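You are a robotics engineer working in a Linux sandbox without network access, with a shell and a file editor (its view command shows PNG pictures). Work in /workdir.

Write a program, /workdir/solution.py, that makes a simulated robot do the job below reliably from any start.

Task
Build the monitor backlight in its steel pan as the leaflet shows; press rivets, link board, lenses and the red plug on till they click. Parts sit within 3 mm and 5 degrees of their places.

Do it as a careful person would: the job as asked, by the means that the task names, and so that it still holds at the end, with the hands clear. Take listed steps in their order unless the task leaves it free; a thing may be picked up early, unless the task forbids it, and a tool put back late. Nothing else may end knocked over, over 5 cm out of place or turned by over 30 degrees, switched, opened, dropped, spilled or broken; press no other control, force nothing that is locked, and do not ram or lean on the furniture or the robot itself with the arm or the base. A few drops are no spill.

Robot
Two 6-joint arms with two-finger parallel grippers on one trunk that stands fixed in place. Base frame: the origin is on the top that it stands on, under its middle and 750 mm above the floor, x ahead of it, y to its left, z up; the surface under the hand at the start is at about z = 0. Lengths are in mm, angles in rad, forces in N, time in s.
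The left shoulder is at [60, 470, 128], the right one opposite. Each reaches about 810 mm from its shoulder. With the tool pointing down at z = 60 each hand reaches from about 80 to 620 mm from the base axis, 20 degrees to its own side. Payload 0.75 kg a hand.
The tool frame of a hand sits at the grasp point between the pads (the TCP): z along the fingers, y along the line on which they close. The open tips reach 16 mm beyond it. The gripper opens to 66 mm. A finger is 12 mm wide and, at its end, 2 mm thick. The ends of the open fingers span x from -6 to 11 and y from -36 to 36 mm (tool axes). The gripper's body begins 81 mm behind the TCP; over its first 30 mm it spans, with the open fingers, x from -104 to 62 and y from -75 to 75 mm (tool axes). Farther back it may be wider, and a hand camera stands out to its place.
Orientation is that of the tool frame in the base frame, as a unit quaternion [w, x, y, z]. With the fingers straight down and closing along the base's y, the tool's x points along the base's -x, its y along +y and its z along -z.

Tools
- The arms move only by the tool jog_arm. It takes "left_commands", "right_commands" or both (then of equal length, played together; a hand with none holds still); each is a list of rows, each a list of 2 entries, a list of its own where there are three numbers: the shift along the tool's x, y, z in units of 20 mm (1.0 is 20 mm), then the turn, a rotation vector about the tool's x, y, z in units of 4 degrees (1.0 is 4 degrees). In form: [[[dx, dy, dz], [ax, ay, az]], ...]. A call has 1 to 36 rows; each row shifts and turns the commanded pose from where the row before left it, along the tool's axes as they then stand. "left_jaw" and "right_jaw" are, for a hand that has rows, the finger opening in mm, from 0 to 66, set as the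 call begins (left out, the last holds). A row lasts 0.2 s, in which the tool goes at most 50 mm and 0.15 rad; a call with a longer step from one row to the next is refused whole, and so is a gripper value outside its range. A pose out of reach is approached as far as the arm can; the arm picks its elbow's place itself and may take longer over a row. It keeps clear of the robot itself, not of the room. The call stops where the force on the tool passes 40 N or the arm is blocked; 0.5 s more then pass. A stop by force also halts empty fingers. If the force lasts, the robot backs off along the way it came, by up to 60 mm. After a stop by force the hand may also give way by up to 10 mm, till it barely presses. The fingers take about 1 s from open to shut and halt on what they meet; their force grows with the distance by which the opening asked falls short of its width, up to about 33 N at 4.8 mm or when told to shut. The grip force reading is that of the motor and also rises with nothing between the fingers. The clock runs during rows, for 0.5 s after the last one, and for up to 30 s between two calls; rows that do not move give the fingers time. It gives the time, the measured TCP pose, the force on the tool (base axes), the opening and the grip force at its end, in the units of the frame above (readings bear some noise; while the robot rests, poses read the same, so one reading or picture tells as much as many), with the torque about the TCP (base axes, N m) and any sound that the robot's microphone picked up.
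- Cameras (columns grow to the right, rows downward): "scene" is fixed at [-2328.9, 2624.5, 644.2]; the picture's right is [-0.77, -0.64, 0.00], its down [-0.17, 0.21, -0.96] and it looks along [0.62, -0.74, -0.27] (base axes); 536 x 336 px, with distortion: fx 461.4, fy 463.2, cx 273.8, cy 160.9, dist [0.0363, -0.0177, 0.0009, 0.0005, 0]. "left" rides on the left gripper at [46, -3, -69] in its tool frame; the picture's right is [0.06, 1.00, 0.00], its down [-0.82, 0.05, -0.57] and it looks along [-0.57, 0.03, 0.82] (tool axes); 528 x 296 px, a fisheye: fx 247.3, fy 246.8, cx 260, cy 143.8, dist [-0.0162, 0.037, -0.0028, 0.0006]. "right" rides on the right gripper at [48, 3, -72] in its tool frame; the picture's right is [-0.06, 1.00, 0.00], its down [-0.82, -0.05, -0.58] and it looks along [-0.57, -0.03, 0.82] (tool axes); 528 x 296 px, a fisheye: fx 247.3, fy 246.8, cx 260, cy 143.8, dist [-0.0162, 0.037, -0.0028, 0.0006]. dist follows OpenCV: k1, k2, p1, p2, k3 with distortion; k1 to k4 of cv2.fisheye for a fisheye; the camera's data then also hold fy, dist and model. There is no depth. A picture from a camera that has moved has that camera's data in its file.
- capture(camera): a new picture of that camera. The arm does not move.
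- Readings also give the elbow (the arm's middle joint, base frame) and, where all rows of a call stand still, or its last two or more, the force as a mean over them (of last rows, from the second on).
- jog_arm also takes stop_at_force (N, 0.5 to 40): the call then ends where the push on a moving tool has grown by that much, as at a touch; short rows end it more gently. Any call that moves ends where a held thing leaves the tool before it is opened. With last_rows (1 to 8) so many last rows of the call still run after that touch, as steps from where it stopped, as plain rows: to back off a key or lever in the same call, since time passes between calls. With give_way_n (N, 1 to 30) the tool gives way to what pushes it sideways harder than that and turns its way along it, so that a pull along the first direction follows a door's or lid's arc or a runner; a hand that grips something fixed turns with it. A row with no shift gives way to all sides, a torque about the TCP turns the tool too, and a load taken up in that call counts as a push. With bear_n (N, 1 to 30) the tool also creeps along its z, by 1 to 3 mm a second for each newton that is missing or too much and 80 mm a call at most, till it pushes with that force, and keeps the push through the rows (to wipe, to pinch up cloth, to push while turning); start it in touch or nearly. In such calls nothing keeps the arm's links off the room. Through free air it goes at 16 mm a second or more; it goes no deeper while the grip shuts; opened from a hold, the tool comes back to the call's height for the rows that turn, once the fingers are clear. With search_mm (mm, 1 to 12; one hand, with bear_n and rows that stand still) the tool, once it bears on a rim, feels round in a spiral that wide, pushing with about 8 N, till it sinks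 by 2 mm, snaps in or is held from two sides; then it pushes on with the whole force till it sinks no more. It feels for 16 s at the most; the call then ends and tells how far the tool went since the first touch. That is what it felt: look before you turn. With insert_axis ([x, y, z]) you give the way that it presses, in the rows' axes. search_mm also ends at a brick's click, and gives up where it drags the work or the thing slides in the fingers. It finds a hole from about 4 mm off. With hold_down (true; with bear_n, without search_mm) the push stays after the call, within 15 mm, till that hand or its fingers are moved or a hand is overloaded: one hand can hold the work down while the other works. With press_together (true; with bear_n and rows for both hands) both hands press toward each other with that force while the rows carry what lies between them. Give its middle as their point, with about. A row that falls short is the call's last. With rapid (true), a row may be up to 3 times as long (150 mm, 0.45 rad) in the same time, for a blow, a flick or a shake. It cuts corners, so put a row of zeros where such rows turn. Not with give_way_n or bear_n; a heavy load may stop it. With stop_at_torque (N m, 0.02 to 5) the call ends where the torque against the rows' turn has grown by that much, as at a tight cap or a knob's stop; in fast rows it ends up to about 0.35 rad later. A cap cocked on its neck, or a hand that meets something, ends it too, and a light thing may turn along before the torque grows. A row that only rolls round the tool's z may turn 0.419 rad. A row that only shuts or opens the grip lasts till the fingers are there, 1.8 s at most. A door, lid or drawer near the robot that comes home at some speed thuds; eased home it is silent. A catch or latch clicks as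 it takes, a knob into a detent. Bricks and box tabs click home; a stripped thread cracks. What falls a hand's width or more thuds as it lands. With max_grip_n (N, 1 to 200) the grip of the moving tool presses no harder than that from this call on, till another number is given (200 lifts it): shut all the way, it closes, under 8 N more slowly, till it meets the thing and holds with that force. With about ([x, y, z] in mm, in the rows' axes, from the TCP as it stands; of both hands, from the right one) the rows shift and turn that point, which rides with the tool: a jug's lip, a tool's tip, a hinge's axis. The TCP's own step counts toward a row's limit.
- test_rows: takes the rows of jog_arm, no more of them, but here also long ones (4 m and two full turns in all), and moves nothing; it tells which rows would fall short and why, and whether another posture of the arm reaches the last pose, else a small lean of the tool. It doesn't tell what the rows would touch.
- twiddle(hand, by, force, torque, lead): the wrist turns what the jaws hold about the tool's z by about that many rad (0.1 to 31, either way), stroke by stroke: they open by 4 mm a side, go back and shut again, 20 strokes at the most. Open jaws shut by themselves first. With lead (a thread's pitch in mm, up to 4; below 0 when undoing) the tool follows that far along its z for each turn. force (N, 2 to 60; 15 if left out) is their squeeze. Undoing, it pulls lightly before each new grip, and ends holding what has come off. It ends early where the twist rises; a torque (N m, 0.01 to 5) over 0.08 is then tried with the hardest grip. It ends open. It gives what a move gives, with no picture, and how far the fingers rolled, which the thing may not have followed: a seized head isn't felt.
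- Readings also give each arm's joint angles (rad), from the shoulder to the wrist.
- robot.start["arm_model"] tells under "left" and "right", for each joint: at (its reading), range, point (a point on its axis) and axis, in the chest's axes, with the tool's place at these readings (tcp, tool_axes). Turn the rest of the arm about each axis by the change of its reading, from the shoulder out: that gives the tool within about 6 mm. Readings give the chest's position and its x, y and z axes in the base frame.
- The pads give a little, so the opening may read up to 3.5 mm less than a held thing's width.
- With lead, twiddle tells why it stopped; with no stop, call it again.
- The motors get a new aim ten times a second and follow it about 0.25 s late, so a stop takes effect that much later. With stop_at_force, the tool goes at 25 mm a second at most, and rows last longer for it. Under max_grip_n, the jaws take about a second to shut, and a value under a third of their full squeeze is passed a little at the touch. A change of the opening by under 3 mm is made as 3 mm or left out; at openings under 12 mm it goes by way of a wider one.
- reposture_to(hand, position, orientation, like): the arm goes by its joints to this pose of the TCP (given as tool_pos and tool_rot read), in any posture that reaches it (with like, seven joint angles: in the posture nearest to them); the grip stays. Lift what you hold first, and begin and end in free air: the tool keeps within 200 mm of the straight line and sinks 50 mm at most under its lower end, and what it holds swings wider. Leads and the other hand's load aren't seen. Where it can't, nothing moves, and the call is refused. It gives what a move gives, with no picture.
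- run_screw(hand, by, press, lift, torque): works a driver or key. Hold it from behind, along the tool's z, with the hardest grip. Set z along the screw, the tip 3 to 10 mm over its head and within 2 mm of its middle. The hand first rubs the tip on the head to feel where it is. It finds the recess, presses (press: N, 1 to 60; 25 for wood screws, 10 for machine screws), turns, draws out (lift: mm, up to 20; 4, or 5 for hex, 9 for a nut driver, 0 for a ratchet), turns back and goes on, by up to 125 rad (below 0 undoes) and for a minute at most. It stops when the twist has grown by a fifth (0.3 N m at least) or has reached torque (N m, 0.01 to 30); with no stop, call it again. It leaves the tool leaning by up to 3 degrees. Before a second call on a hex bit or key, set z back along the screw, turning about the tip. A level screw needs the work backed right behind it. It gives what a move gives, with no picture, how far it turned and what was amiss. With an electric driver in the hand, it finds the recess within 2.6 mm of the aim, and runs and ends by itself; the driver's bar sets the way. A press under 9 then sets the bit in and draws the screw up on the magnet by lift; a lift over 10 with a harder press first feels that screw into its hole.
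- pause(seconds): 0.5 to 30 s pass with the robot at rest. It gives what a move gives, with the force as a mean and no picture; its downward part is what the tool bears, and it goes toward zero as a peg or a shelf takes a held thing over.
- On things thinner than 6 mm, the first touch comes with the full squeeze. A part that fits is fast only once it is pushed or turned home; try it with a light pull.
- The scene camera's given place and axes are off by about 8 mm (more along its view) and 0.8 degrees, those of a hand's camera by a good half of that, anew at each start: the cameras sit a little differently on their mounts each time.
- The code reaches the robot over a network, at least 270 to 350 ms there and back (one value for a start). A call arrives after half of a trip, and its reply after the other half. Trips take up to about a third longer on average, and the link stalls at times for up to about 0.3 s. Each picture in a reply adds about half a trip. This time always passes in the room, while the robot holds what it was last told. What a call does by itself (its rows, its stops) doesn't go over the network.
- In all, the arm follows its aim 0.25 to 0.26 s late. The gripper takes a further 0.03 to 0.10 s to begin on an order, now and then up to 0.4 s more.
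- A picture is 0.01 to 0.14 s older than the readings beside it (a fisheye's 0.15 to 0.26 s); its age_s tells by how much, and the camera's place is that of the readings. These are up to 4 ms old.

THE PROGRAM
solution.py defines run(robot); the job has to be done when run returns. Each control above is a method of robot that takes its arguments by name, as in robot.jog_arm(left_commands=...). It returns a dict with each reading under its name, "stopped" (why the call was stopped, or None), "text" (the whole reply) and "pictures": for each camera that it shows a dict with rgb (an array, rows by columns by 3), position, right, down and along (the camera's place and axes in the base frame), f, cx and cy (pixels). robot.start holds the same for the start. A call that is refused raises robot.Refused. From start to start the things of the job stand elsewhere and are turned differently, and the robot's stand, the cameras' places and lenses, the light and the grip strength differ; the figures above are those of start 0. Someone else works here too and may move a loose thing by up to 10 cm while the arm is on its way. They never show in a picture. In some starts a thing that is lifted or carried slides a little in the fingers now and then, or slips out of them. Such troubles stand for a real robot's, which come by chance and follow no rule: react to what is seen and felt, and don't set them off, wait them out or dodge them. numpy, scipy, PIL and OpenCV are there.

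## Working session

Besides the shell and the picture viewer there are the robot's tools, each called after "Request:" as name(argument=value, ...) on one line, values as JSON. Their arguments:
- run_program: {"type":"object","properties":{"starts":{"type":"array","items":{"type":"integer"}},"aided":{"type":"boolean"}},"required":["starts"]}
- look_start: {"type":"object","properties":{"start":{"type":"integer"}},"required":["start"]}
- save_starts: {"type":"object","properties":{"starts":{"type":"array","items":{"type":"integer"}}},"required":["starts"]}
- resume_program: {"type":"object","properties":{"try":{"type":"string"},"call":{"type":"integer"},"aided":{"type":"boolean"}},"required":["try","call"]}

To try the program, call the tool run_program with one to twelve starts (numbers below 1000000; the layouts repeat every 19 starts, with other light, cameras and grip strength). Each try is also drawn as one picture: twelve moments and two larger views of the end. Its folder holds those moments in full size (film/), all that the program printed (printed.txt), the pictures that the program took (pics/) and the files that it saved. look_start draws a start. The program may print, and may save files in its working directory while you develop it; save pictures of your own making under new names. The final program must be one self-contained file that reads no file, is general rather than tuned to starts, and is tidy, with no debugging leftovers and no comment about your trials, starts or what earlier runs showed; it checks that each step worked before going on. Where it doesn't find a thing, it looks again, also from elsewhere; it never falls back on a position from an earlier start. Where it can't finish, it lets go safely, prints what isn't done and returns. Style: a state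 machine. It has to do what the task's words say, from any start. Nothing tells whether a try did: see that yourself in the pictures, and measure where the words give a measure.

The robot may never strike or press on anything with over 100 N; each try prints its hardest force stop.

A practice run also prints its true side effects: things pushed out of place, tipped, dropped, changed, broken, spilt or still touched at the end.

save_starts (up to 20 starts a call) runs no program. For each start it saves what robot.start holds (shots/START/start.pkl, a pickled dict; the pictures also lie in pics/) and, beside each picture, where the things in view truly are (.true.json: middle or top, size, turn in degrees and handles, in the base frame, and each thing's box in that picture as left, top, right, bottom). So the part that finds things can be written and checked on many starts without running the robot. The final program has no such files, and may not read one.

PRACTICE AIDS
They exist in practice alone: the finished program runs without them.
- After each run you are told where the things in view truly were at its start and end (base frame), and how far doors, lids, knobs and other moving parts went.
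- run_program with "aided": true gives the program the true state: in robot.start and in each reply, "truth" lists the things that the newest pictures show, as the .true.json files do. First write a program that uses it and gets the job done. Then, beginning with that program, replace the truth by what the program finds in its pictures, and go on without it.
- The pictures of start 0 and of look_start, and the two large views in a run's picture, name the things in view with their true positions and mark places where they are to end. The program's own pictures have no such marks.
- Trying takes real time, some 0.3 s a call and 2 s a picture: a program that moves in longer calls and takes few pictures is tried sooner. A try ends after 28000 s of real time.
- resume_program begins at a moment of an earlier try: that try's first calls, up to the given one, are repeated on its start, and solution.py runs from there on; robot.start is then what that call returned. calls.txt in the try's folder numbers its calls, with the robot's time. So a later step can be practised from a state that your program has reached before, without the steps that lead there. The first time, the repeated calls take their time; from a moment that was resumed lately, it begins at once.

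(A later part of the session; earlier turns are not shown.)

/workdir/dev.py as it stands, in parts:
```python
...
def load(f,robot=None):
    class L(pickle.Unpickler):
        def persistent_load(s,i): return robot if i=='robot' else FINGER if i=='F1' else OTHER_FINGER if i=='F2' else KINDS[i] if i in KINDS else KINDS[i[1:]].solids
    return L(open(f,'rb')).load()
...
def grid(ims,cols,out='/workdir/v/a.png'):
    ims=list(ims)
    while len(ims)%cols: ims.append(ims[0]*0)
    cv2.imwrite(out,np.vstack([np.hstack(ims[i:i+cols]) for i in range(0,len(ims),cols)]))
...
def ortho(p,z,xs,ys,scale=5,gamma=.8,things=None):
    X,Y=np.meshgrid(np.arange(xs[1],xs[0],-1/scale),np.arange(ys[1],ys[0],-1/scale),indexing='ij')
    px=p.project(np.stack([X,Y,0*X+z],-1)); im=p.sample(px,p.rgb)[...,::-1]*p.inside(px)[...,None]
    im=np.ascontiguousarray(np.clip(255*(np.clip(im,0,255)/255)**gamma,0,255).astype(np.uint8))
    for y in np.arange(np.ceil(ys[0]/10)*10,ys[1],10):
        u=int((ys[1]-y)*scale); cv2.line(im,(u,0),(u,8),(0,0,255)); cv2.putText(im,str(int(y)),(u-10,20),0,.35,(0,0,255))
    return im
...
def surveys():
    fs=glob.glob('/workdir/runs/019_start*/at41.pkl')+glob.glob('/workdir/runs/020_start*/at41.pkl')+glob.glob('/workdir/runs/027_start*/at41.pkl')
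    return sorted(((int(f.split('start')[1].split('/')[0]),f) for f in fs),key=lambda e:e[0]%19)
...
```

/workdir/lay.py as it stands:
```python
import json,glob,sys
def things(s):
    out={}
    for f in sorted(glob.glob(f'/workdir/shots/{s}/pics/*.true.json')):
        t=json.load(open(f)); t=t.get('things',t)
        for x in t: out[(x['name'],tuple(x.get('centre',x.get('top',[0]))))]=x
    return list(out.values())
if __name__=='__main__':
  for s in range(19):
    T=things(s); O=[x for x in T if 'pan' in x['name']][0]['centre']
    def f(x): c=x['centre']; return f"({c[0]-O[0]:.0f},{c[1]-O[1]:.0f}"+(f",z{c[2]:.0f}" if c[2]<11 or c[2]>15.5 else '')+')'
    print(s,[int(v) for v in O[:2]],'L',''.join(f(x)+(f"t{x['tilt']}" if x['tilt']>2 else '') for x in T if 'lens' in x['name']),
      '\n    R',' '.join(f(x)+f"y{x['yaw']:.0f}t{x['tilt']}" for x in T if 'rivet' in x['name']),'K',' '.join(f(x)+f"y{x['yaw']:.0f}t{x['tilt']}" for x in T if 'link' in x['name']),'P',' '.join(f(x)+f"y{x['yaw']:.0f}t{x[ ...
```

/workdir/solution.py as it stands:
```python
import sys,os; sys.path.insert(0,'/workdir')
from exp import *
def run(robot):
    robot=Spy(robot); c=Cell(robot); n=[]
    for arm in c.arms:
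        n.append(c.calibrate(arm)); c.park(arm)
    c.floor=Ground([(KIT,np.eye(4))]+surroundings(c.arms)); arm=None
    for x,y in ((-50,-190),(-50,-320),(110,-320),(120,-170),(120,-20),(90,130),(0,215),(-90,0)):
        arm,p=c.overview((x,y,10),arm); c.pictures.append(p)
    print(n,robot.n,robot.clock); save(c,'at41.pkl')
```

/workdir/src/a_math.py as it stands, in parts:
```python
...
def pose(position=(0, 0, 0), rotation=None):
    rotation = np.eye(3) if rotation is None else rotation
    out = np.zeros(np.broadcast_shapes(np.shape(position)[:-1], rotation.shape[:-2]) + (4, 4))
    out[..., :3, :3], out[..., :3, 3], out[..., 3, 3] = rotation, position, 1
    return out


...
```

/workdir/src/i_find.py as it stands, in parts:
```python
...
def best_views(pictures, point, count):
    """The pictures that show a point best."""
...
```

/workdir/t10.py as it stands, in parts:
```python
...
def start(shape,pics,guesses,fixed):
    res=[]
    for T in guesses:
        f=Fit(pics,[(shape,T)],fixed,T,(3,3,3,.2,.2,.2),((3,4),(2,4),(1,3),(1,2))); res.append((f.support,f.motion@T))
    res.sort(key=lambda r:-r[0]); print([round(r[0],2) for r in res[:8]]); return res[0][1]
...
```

```bash
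cd /workdir; ls runs/023_start1 runs/024_start1 runs/025_start1 | head -40; for r in 023 024; do echo == $r; head -c 2500 runs/${r}_start1/printed.txt; done; echo; echo == 025; head -c 5000 runs/025_start1/printed.txt; cat t20.py | head -30
```

```text
runs/023_start1:
calls.txt
film
film.png
pics
pics.pkl
printed.txt
solution.py

runs/024_start1:
calls.txt
film
film.png
printed.txt
solution.py

runs/025_start1:
at236.pkl
calls.txt
film
film.png
pics
pics.pkl
printed.txt
solution.py
== 023
(array([ 1.37, -1.37,  0.42]), 3, -83.0) [ 0. -0.  1.]
(array([ 1.43, -1.15,  0.34]), 3, -83.0) [-0.  0.  1.]
(array([ 1.46, -1.14,  0.63]), 3, -84.0) [0. 0. 1.]
(array([ 1.91, -1.73,  0.49]), 3, -83.0) [-0.01 -0.01  1.  ]
(array([ 1.95, -1.67,  0.48]), 3, -83.0) [0. 0. 1.]
(array([ 1.65, -1.14,  0.2 ]), 3, -84.0) [ 0. -0.  1.]
(array([ 1.62, -1.7 ,  0.42]), 3, -83.0) [ 0. -0.  1.]
(array([ 1.4 , -1.96,  0.62]), 3, -84.0) [ 0. -0.  1.]
(array([ 1.38, -1.51,  0.53]), 3, -84.0) [-0. -0.  1.]
(array([ 1.49, -1.64,  0.51]), 3, -84.0) [ 0. -0.  1.]
[ 1.57 -1.5   0.46] [0. 0. 1.] [4.8  0.17 3.45] [{'name': 'black push rivet', 'centre': [364.0, -41.0, 40.0], 'size': [12.0, 12.0, 16.0], 'yaw': -84.0, 'tilt': 3, 'foot_top_z': [32.0, 48.0]}]
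== 024
rr mean [ 0.6 -1.7  0.6 -2.8 -3.1  2.8 -2.4  2.1 -2.8] std [0.44 0.38 1.75 0.54 1.23 5.29 1.88 3.83 2.65] 2.3
rj mean [ 0.4 -1.6  0.8 -2.  -4.2  3.3 -3.5  1.3 -2.2] std [0.56 0.49 0.98 0.5  0.85 4.16 1.99 2.04 2.01] 2.3
rJ mean [ 0.1 -1.9  0.2 -2.6 -3.3  4.9 -2.4  1.5 -3.2] std [0.36 0.44 0.53 1.16 1.1  2.7  1.68 2.16 2.64] 2.5
jj mean [-0.3 -2.2 -0.1 -2.2 -5.7  9.9 -2.8 -1.4 -3.8] std [0.58 0.86 1.19 0.86 1.72 5.65 2.41 2.28 2.45] 2.3
 [ 0.83 -1.41  2.66]

== 025
touch [-1.91 -0.01  1.04] w 7.9 F [-2.8, 2.0, 11.1]
F=10 [-2.01 -0.01  0.94] w 7.9 F [-0.5, -1.5, 10.6]
   [call 174]  {'heard': 'snap'}
F=20 [-2.12 -0.11 -0.16] w 7.9 F [0.0, -2.0, 19.6]
(array([ 0.05, -0.11,  0.25]), 0, 90.0)
lens left True 0.79 lean -27 -30 open 29.8 to [34.16 46.54 18.39] [ 1.04  0.36  1.83 -0.59  0.65  1.24] 0.1
    pre 0.92 [-0.09  0.06  0.14] at [0.94 1.44 0.91] [ 1.89  0.99 -0.65] grip 15.8 16.8 [ 0.05 -1.96 -0.11]
    load 0.75 79 [-0.21  0.04  0.07] [ 0.17 -4.41 -0.51] w 15.8 kit 0.85
    pan 0.86 500 [-0.02  0.17 -0.05] [-0.09  0.26  0.28]
    on 0.91 343 [-0.09 -0.53  0.04]
    hover [ 0.57 -0.33 -0.9 ] [ 0.11 -0.85  0.26]
    touch [ 0.52 -0.64  1.35] [-0.  -0.3 -0.3] w 15.8
    F=3 [ 0.17 -0.38  1.35] [ 0.1 -0.  -0.1] w 15.8
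    F=6 [ 0.02 -0.39  1.33] [-0.   0.1 -0.1] w 15.8
    F=10 [-0.04 -0.32  1.21] [-0.1  0.2 -0. ] w 15.8
    F=14 [-0.18 -0.2   0.8 ] [-0.1  0.4  0.1] w 15.8
   [call 206]  {'heard': 'snap'}
    F=18 [-0.02 -0.3  -0.31] [-0.2  0.5  0.2] w 15.8
    after 0.87 [-0.62  0.14  1.1 ] [-0.53 -1.13  0.18]
(array([-0.05, -0.18, -0.37]), 0, -33.0)
lens left True 0.22 lean -3 0 open 29.8 to [-34.11  46.19  18.31] [ 1.01  0.43  1.62  0.04  1.08 -0.08] 0.1
    pre 0.84 [-0.08  0.07 -0.05] at [0.35 0.53 0.91] [ 0.37 -0.55  0.15] grip 15.8 16.8 [-0.31 -0.14  0.49]
    load 0.41 71 [-0.21  0.15 -0.18] [0.07 0.45 0.03] w 15.8 kit 0.81
    pan 0.88 500 [ 0.02 -0.07  0.01] [-0.07  0.19  0.28]
    on 0.71 124 [-0.01  0.64 -0.02]
    hover [-0.5   1.36 -2.23] [-0.48  0.54 -0.57]
    touch [ 1.83 -0.07  0.94] [-0.2  0.  -0. ] w 15.8
    F=3 [1.63 0.23 0.84] [-0.2  0.  -0. ] w 15.8
    F=6 [1.57 0.35 0.86] [-0.1 -0.1 -0.1] w 15.8
    F=10 [1.08 0.61 0.78] [ 0.1 -0.  -0.1] w 15.8
    F=14 [1.1  0.58 0.28] [-0.  -0.1 -0.1] w 15.8
   [call 232]  {'heard': 'snap'}
    F=18 [ 1.31  0.35 -0.63] [-0.1 -0.2  0. ] w 15.8
    after 0.74 [ 1.07 -0.08  0.59] [-0.25 -0.33 -0.01]
(array([ 1.09,  0.24, -0.29]), 0, -160.0)
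== call 236 t=396.1
from dev import *
from scipy.optimize import minimize
C=[load(f) for S,f in surveys()[1:6]]
def fitbox(name,paint,x0,skip):
    rest=[s for s in KIT if not skip(s)]; ce=np.array([np.mean(x0[:2]),np.mean(x0[2:4]),x0[4]]); x=np.array(x0,float)
    views=[(c,p) for c in C for p in best_views(c.pictures,ce,4)]
    mk=lambda x:box(x[:2],x[2:4],(7,x[4]),paint)
    for reach in (4,3,2,2):
        A=[];b=[];w=[]
        for c,p in views:
            L=Profiles(p,[([mk(x)],np.eye(4))],[(rest,np.eye(4))]+c.things()[1:],reach,2,200)
            if not len(L.points): continue
            f,wt=L.measure(np.zeros(len(L.points)),reach/2); J=[]
            for k,(ax,) in enumerate(((0,),(0,),(1,),(1,),(2,))):
                on=np.abs(L.points[:,ax]-x[k])<.01; J.append(np.sum((p.project(L.points+.1*np.eye(3)[ax])-L.pixels)*L.normals,1)*10*on)
            A.append(np.array(J).T); b.append(f); w.append(wt)
        A,b,w=np.vstack(A),np.hstack(b),np.hstack(w); x+=np.linalg.solve(A.T@(A*w[:,None])+np.eye(5),A.T@(w*b))
    print(name,x,'in',np.mean(np.abs(b)<.8).round(2))
near=lambda x,y:(lambda s:norm(s.centre[:2]-(x,y))<14 and s.radius<120)
fitbox('rest','pink',(46,54,170,200,15),near(55,185)); fitbox('rest','pink',(-54,-46,235,265,15),near(-55,250))
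fitbox('hold','pink',(-29,-11,-209,-191,15.7),near(-20,-210)); fitbox('jig','cream',(68.9,80.7,-91.9,91.9,15.6),near(75,0)); fitbox('jig','cream',(-50.9,50.9,115.9,127.6,15.6),near(0,122))
```

```bash
cd /workdir; cat runs/024_start1/solution.py; grep -v '^ *$' runs/018_start1/printed.txt | cut -c1-150 | head -90
```

```text
import sys,os; sys.path.insert(0,'/workdir')
from exp import *
def goto(a,q):
    tcp=a.chain(q)[2]; x,y,z,w=Rotation.from_matrix(tcp[:3,:3]).as_quat()
    a.link.call("reposture_to",hand=a.side,position=tcp[:3,3].tolist(),orientation=[w,x,y,z]); a.aim=q
def run(robot):
    robot=Spy(robot,112); c,m,tip=load('/workdir/runs/021_start1/at112.pkl',robot); c.link.reply=robot.start; a=m.arm
    tip=shifted(tip,25*EZ); q0=a.joints_for(tip); q1=a.joints_for(shifted(tip,(3,0,6))); w=np.sign(q0-q1)
    lo=q0+a.leads(q0,w)@a.drag; hi=q1+a.leads(q0,-w)@a.drag
    for mode in ('rr','rj','rJ','jj'):
        R=[]; t0=a.link.reply['clock']
        for k in range(9):
            goto(a,hi) if mode[0]=='r' else a.send([hi])
            goto(a,lo) if mode[1]=='r' else a.send([lo],speed=40 if mode[1]=='j' else 4)
            R.append(np.r_[a.tip[:3,3]-tip[:3,3],(a.joints-q0)*1e3])
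        print(mode,'mean',np.mean(R[1:],0).round(1),'std',np.std(R[1:],0),round((a.link.reply['clock']-t0)/9,1))
    goto(a,hi); goto(a,lo); print(a.link.reply['text'][:0],a.tip[:3,3]-tip[:3,3])
5
5
bar left True 0.19 lean 0 0 open 31.4 to [34.  0. 15.] [ 0.93  0.63  1.29  0.04  1.21 -0.63] 0.0
    pre 0.75 [ 0.02 -0.05 -0.14] at [0.02 0.   1.18] [-0.51 -0.52  0.08] grip 16.8 18.4 [-1.49 -0.5  -0.2 ]
    load 0.64 323 [-0.1   0.08  0.67] [ 0.1  -0.25  0.35] w 16.8 kit 0.83
    pan 0.79 304 [ 0.06 -0.04  0.04] [ 0.06 -0.01  0.05]
    hover [ 1.47  0.68 -0.89] [-0.18  0.7  -2.6 ]
    touch [-0.75  0.69  3.7 ] [ 0.   0.1 -0. ] w 16.8
    F=3 [-0.82  0.7   3.7 ] [ 0.1 -0.  -0. ] w 16.8
    F=6 [-0.64  0.26  3.53] [-0.1 -0.  -0. ] w 16.8
    after 0.79 [-0.01 -0.17 -1.12] [-0.75 -0.23 -0.1 ]
bar left True 0.17 lean 0 0 open 31.4 to [-33.94  -0.    15.06] [ 1.04  0.52  1.5   0.04  1.12 -0.52] 0.0
    pre 0.79 [-0.04  0.01 -0.1 ] at [-0.39 -0.23  0.74] [-0.02  0.42 -0.44] grip 16.8 18.4 [-0.27 -0.37 -0.55]
    load 0.62 323 [0.17 0.06 0.34] [ 0.06 -0.24 -0.3 ] w 16.8 kit 0.88
    pan 0.89 376 [-0.03  0.12  0.04] [0.02 0.07 0.08]
    hover [ 1.35 -2.17  1.84] [ 0.83 -0.13 -0.48]
    touch [-0.2   0.22  4.4 ] [0.  0.2 0.2] w 16.8
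    F=3 [-0.01  0.1   4.21] [0.  0.1 0. ] w 16.8
    F=6 [-0.35  0.12  4.1 ] [0.  0.2 0. ] w 16.8
    after 0.8 [-0.53 -0.09 -1.18] [-0.66  0.25  0.06]
== call 65 t=117.0
rivet right False 5.91 lean -3 0 open 24.6 to [  59.5  -209.13   12.78] [ 0.77  0.48  1.59 -0.08  1.11 -1.38] 0.3
    pre 0.68 [ 0.42 -0.26 -0.02] at [ 0.31 -1.01  0.21] [-0.34 -0.43 -1.42] grip 10.6 11.6 [-0.93 -0.13 -1.16]
    load 0.67 116 [ 0.08  0.11 -0.16] [ 0.01 -3.53 -0.24] w 10.6 kit 0.81
    hover [-1.31  1.35  0.28] [-0.08  0.41  0.61]
    put [-0.98 -0.68  0.64] [ 0.1 -0.2  0.2] w 10.6
    after 0.7 [-0.41 -0.56 -2.17] [ 0.07  0.14 -0.77]
rivet right True 1.56 lean 37 -50 open 24.6 to [ 33.9  -87.98  18.02] [ 0.67  0.82  1.19  0.8   1.45 -2.04] 0.0
    pre 0.62 [-0.12  0.03 -0.08] at [-0.02  0.73  1.06] [-0.19  0.52  0.22] grip 10.2 11.6 [-0.89  0.3   0.  ]
    load 0.78 79 [-0.39 -0.09  0.28] [-0.04 -0.61  0.09] w 10.2 kit 0.8
    pan 0.77 500 [ 0.18 -0.06  0.14] [ 0.13 -0.01  0.23]
    on 0.82 463 [-0.24  0.44  0.05]
    hover [ 0.55  0.04 -0.61] [ 0.55  0.04 -0.61]
    touch [ 0.41 -0.16  6.74] [0.5 0.6 0.1] w 10.2
    F=5 [ 0.41 -0.07  6.75] [0.5 0.6 0.1] w 10.2
    F=10 [ 0.39 -0.12  6.81] [ 0.3 -0.1  0.2] w 10.2
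    F=15 [ 0.32 -0.13  6.86] [ 0.3 -0.3  0.3] w 10.2
    F=20 [ 0.29 -0.07  6.91] [ 0.1 -0.5  0.5] w 10.2
    F=25 [ 0.51 -0.46  5.89] [-0.3 -0.7  0.2] w 10.2
    after 0.16 [ 0.33  0.4  -0.61] [-0.38 -0.46 -0.01]
rivet right True 3.48 lean 43 -50 open 17.6 to [-33.92 -88.    18.19] [ 1.38  0.87  1.1  -0.83  1.68  2.14] 0.0
    pre 0.67 [-0.16 -0.05 -0.08] at [-0.14 -0.42  0.13] [-0.14 -0.42  0.13] grip 10.6 11.6 [ 0.49  0.08 -0.36]
    load 0.7 86 [-0.43 -0.    0.21] [-0.14 -5.21  0.85] w 10.6 kit 0.81
    pan 0.79 500 [-0.    0.12 -0.01] [0.11 0.12 0.24]
    on 0.65 196 [-0.01 -0.07  0.01]
    hover [-1.95  0.85 -2.45] [ 1.13  0.9  -1.37]
    touch [0.73 1.52 6.74] [-0.2 -0.   0. ] w 10.6
    F=5 [0.73 1.55 6.84] [ 0.3 -0.2 -0.1] w 10.6
    F=10 [0.78 1.39 6.84] [ 0.4 -0.1  0.1] w 10.6
    F=15 [0.86 1.27 6.95] [ 0.5  0.1 -0.3] w 10.6
    F=20 [0.77 1.27 6.97] [ 0.7  0.3 -0.4] w 10.6
    F=25 [0.9  1.04 6.98] [ 1.1  0.6 -0.3] w 10.6
    after 0.14 [-0.34 -0.42  0.71] [ 0.1  -0.04  0.03]
== call 138 t=241.9
link board left True 1.56 lean -40 -40 open 23.8 to [ 0.17 92.1  25.33] [ 1.18  0.26  2.05 -0.94  0.8   1.89] 0.0
    pre 0.94 [-0.05 -0.47 -0.11] at [ 3.1  -0.11  2.49] [-1.45  1.52 -2.58] grip 14.9 10.8 [-2.31  0.84 -0.78]
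    load 0.81 402 [-0.51  0.24  0.05] [ 0.66  0.1  -1.18] w 14.9 kit 0.83
    pan 0.77 500 [-0.22  0.01  0.01] [-0.08  0.12  0.29]
    hover [-0.48 -1.48  0.91] [-0.66 -0.13 -0.18]
    touch [-1.31  0.13  5.08] [-0.  -0.1 -0. ] w 14.9
    F=4 [-1.01  0.26  4.78] [ 0.1 -0.  -0.2] w 14.9
    F=8 [-1.3   0.05  4.51] [ 0.1  0.2 -0.3] w 14.9
    F=12 [-1.39  0.17  4.22] [-0.   0.2 -0. ] w 14.9
    F=16 [-1.43  0.15  4.19] [-0.2  0.3  0. ] w 14.9
    F=20 [-1.63  0.1   2.9 ] [-0.4  0.6  0.1] w 14.9
    F=25 [-1.61  0.15  2.91] [-0.4  0.6  0.2] w 14.9
    F=30 [-1.62  0.11  2.71] [-0.5  0.6  0.4] w 14.9
    after 0.92 [0.57 0.16 0.79] [ 0.04 -0.26 -0.08]
== call 170 t=297.5
[   2.26    9.98    9.69    1.71    1.25    4.92 8420.57   -0.16   -7.86   10.22   -0.85   -6.55    3.94]
[   3.53   11.77    8.87    1.57    3.1     4.97 8966.7    -3.21    2.45   -0.98    0.79    1.08   -3.4 ]
```

```bash
cd /workdir
python3 - <<'EOF'
import sys; sys.path.insert(0,'/workdir')
from dev import *
ims=[]
for S,f in surveys():
    if S%19 in (0,1,2,3,5,7,9,11,12,14,15,17):
        c=load(f); p=c.pictures[15]; im=ortho(p,14,(-50,170),(-70,180),scale=1.5); cv2.putText(im,str(S%19),(5,60),0,.8,(0,255,255),2); ims.append(im)
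grid(ims,4)
EOF
```

```text
(no output)
```

View /workdir/v/a.png

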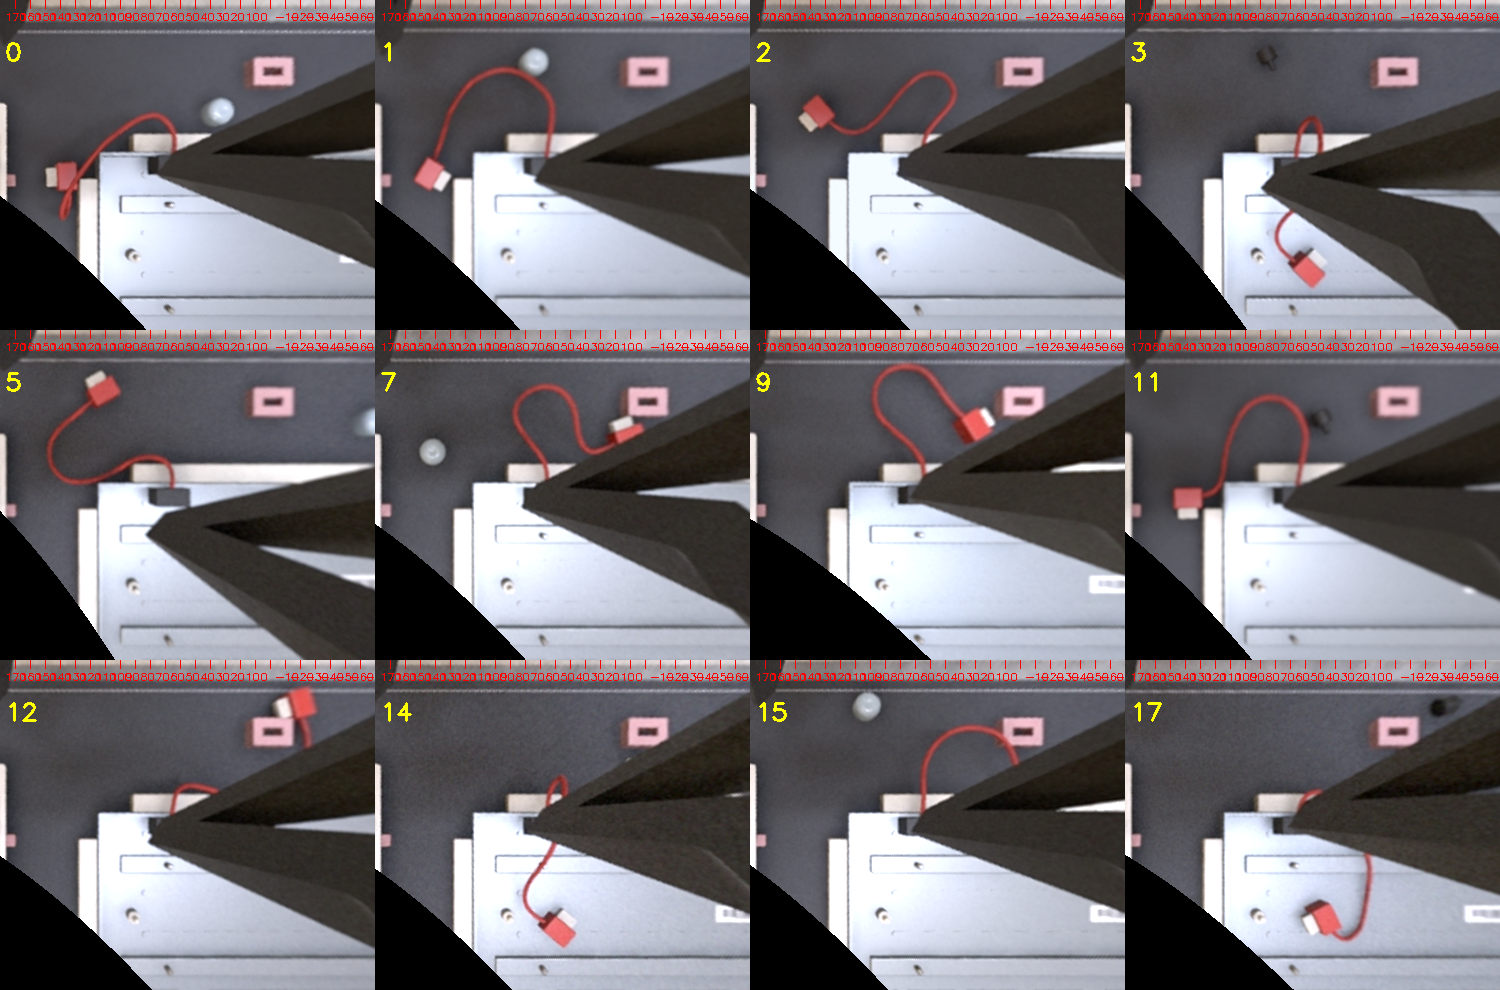

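```bash
cd /workdir; python3 - <<'EOF'
import sys; sys.path.insert(0,'/workdir')
from dev import *
import lay
for s in range(19):
    T=lay.things(s); O=np.array([x for x in T if 'pan' in x['name']][0]['centre'])*[1,1,0]
    for t in T:
        if 'leaflet' in t['name']: print(s,np.array(t['centre'])-O,t['size'],t['yaw'],t['tilt'],end=' | ')
print()
ims=[]
for S,f in surveys():
    if S%19 in (14,16):
        c=load(f)
        for k in (12,13):
            p=c.pictures[k]; im=ortho(p,0,(100,300),(-350,-100),scale=2.4); ims.append(im)
grid(ims,2)
EOF
```

```text
0 [268.   0. 133.] [420.0, 193.0, 265.0] -90.0 0 | 1 [268.   0. 133.] [420.0, 193.0, 265.0] -90.0 0 | 2 [268.   0. 133.] [420.0, 193.0, 265.0] -90.0 0 | 4 [268.   0. 133.] [420.0, 193.0, 265.0] -90.0 0 | 5 [268.   0. 133.] [420.0, 193.0, 265.0] -90.0 0 | 6 [268.   0. 133.] [420.0, 193.0, 265.0] -90.0 0 | 7 [273. -15. 133.] [420.0, 193.0, 265.0] -89.0 0 | 8 [268.   0. 133.] [420.0, 193.0, 265.0] -90.0 0 | 9 [268.   0. 133.] [420.0, 193.0, 265.0] -90.0 0 | 10 [268.   0. 133.] [420.0, 193.0, 265.0] -90.0 0 | 11 [268.   0. 133.] [420.0, 193.0, 265.0] -90.0 0 | 12 [268.   0. 133.] [420.0, 193.0, 265.0] -90.0 0 | 13 [268.   0. 133.] [420.0, 193.0, 265.0] -90.0 0 | 14 [268.   0. 133.] [420.0, 193.0, 265.0] -90.0 0 | 15 [271.  20. 133.] [420.0, 193.0, 265.0] -90.0 0 | 16 [268.   0. 133.] [420.0, 193.0, 265.0] -90.0 0 | 17 [272.  22. 133.] [420.0, 193.0, 265.0] -91.0 0 | 18 [268.   0. 133.] [420.0, 193.0, 265.0] -90.0 0 | 
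```

View /workdir/v/a.png

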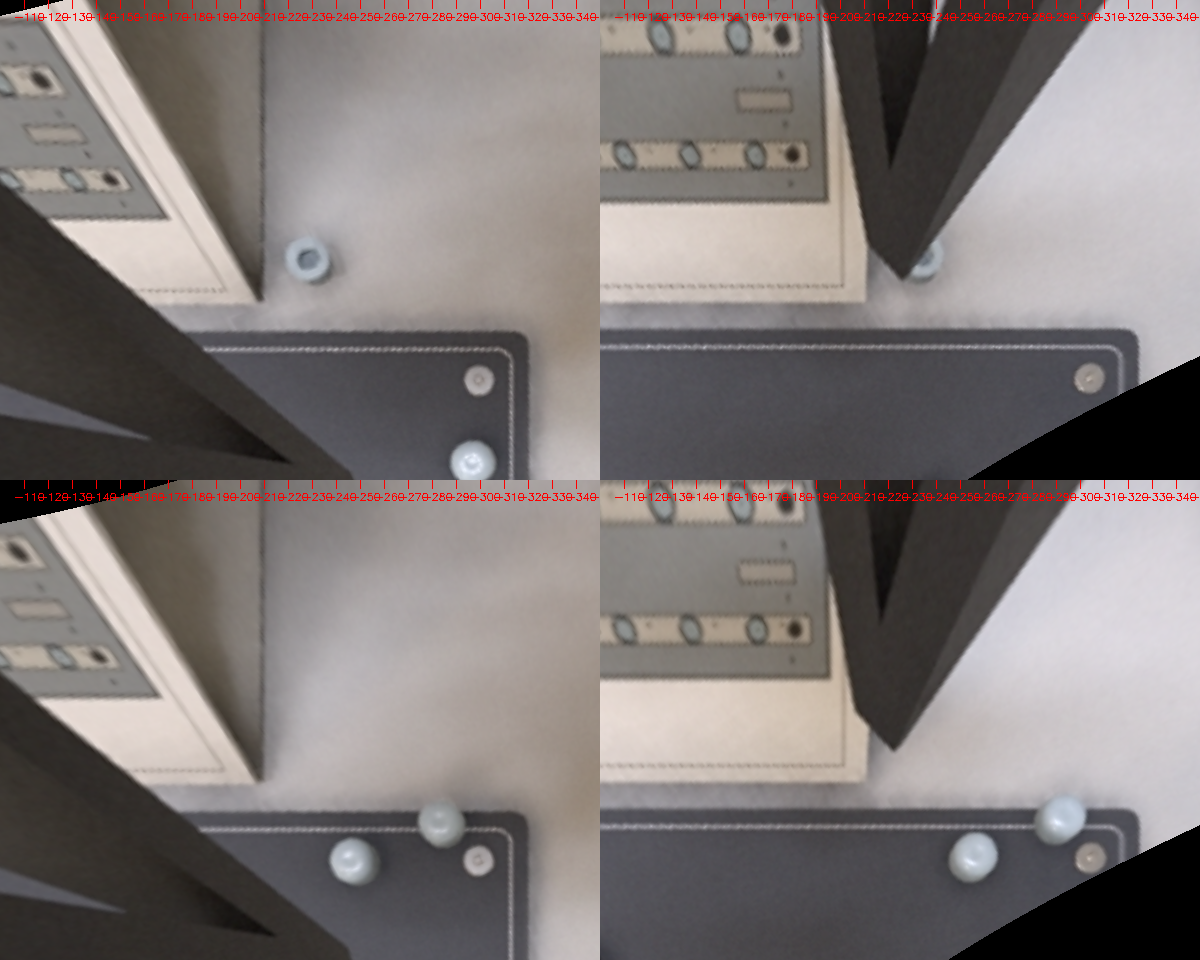

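```bash
cd /workdir; cp -r src /tmp/src_old; python3 - <<'EOF'
import sys; sys.path.insert(0,'/workdir')
from dev import *
C=[load(f) for S,f in surveys()[2:8]]
for x,y in ((140,-300),(-140,-300),(140,300),(-140,300)):
    R=[]
    for c in C:
        ps=best_views(c.pictures,np.array([x,y,8.]),4)
        if not ps: continue
        f=Fit(ps,[([peg(x,y,6,5,8,'steel')],np.eye(4))],c.things(),pose((x,y,8)),(2,2,1,.001,.001,.001),((2,3),(1,3),(1,2)),2)
        R.append(np.r_[f.twist[:3],f.support,f.found.mean(),len(ps)])
    print(x,y,np.median(R,0) if R else None)
EOF
python3 - <<'EOF'
import pickle
d=pickle.load(open('/workdir/shots/0/start.pkl','rb')); print({k:(v if k not in('pictures','text','arm_model','truth') else '..') for k,v in d.items()})
EOF
```

```text
140 -300 [ 0.2   0.02 -0.76  0.87  0.01  4.  ]
-140 -300 [ 0.4   1.22 -0.82  0.17  0.06  4.  ]
140 300 [-0.95 -1.51 -0.71  0.24 -0.1   3.  ]
-140 300 [ 0.89 -2.18 -0.71  0.32  0.09  2.5 ]
{'stopped': None, 'text': '..', 'clock': 0.0, 'left_tool_pos': [339.2, 96.4, 212.1], 'left_tool_rot': [-0.007, 0.004, 1.0, 0.009], 'left_wrist_force': [0.4, -1.0, 0.0], 'left_torque': [-0.02, 0.0, -0.01], 'left_grip_width': 65.9, 'left_gripper_force': 0.0, 'left_joint angles': [0.929, 0.405, 0.0, 1.061, 0.0, 1.7, 0.922], 'left_elbow': [163.0, 332.0, 380.1], 'right_tool_pos': [289.5, -203.7, 304.5], 'right_tool_rot': [-0.006, -0.002, 1.0, -0.007], 'right_wrist_force': [-0.7, 0.8, -0.3], 'right_torque': [-0.02, -0.01, 0.03], 'right_grip_width': 65.9, 'right_gripper_force': 0.0, 'right_joint angles': [0.859, 0.019, 0.0, 1.292, 0.0, 1.85, 0.855], 'right_elbow': [103.1, -421.1, 427.1], 'chest position': [0.0, 0.0, 128.0], 'chest axes': [[1.0, 0.0004, 0.0], [-0.0004, 1.0, 0.0], [0.0, 0.0, 1.0]], 'pictures': '..', 'arm_model': '..'}
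```

```bash
cd /workdir; python3 - <<'EOF'
import sys; sys.path.insert(0,'/workdir')
from dev import *
c=load(surveys()[4][1]); ims=[]
for x,y in ((140,-300),(-140,-300),(140,300),(-140,300)):
    p=best_views(c.pictures,np.array([x,y,8.]),1)[0]; ims.append(ortho(p,7,(x-40,x+40),(y-40,y+40),scale=3.5))
grid(ims,4)
EOF
```

```text
(no output)
```

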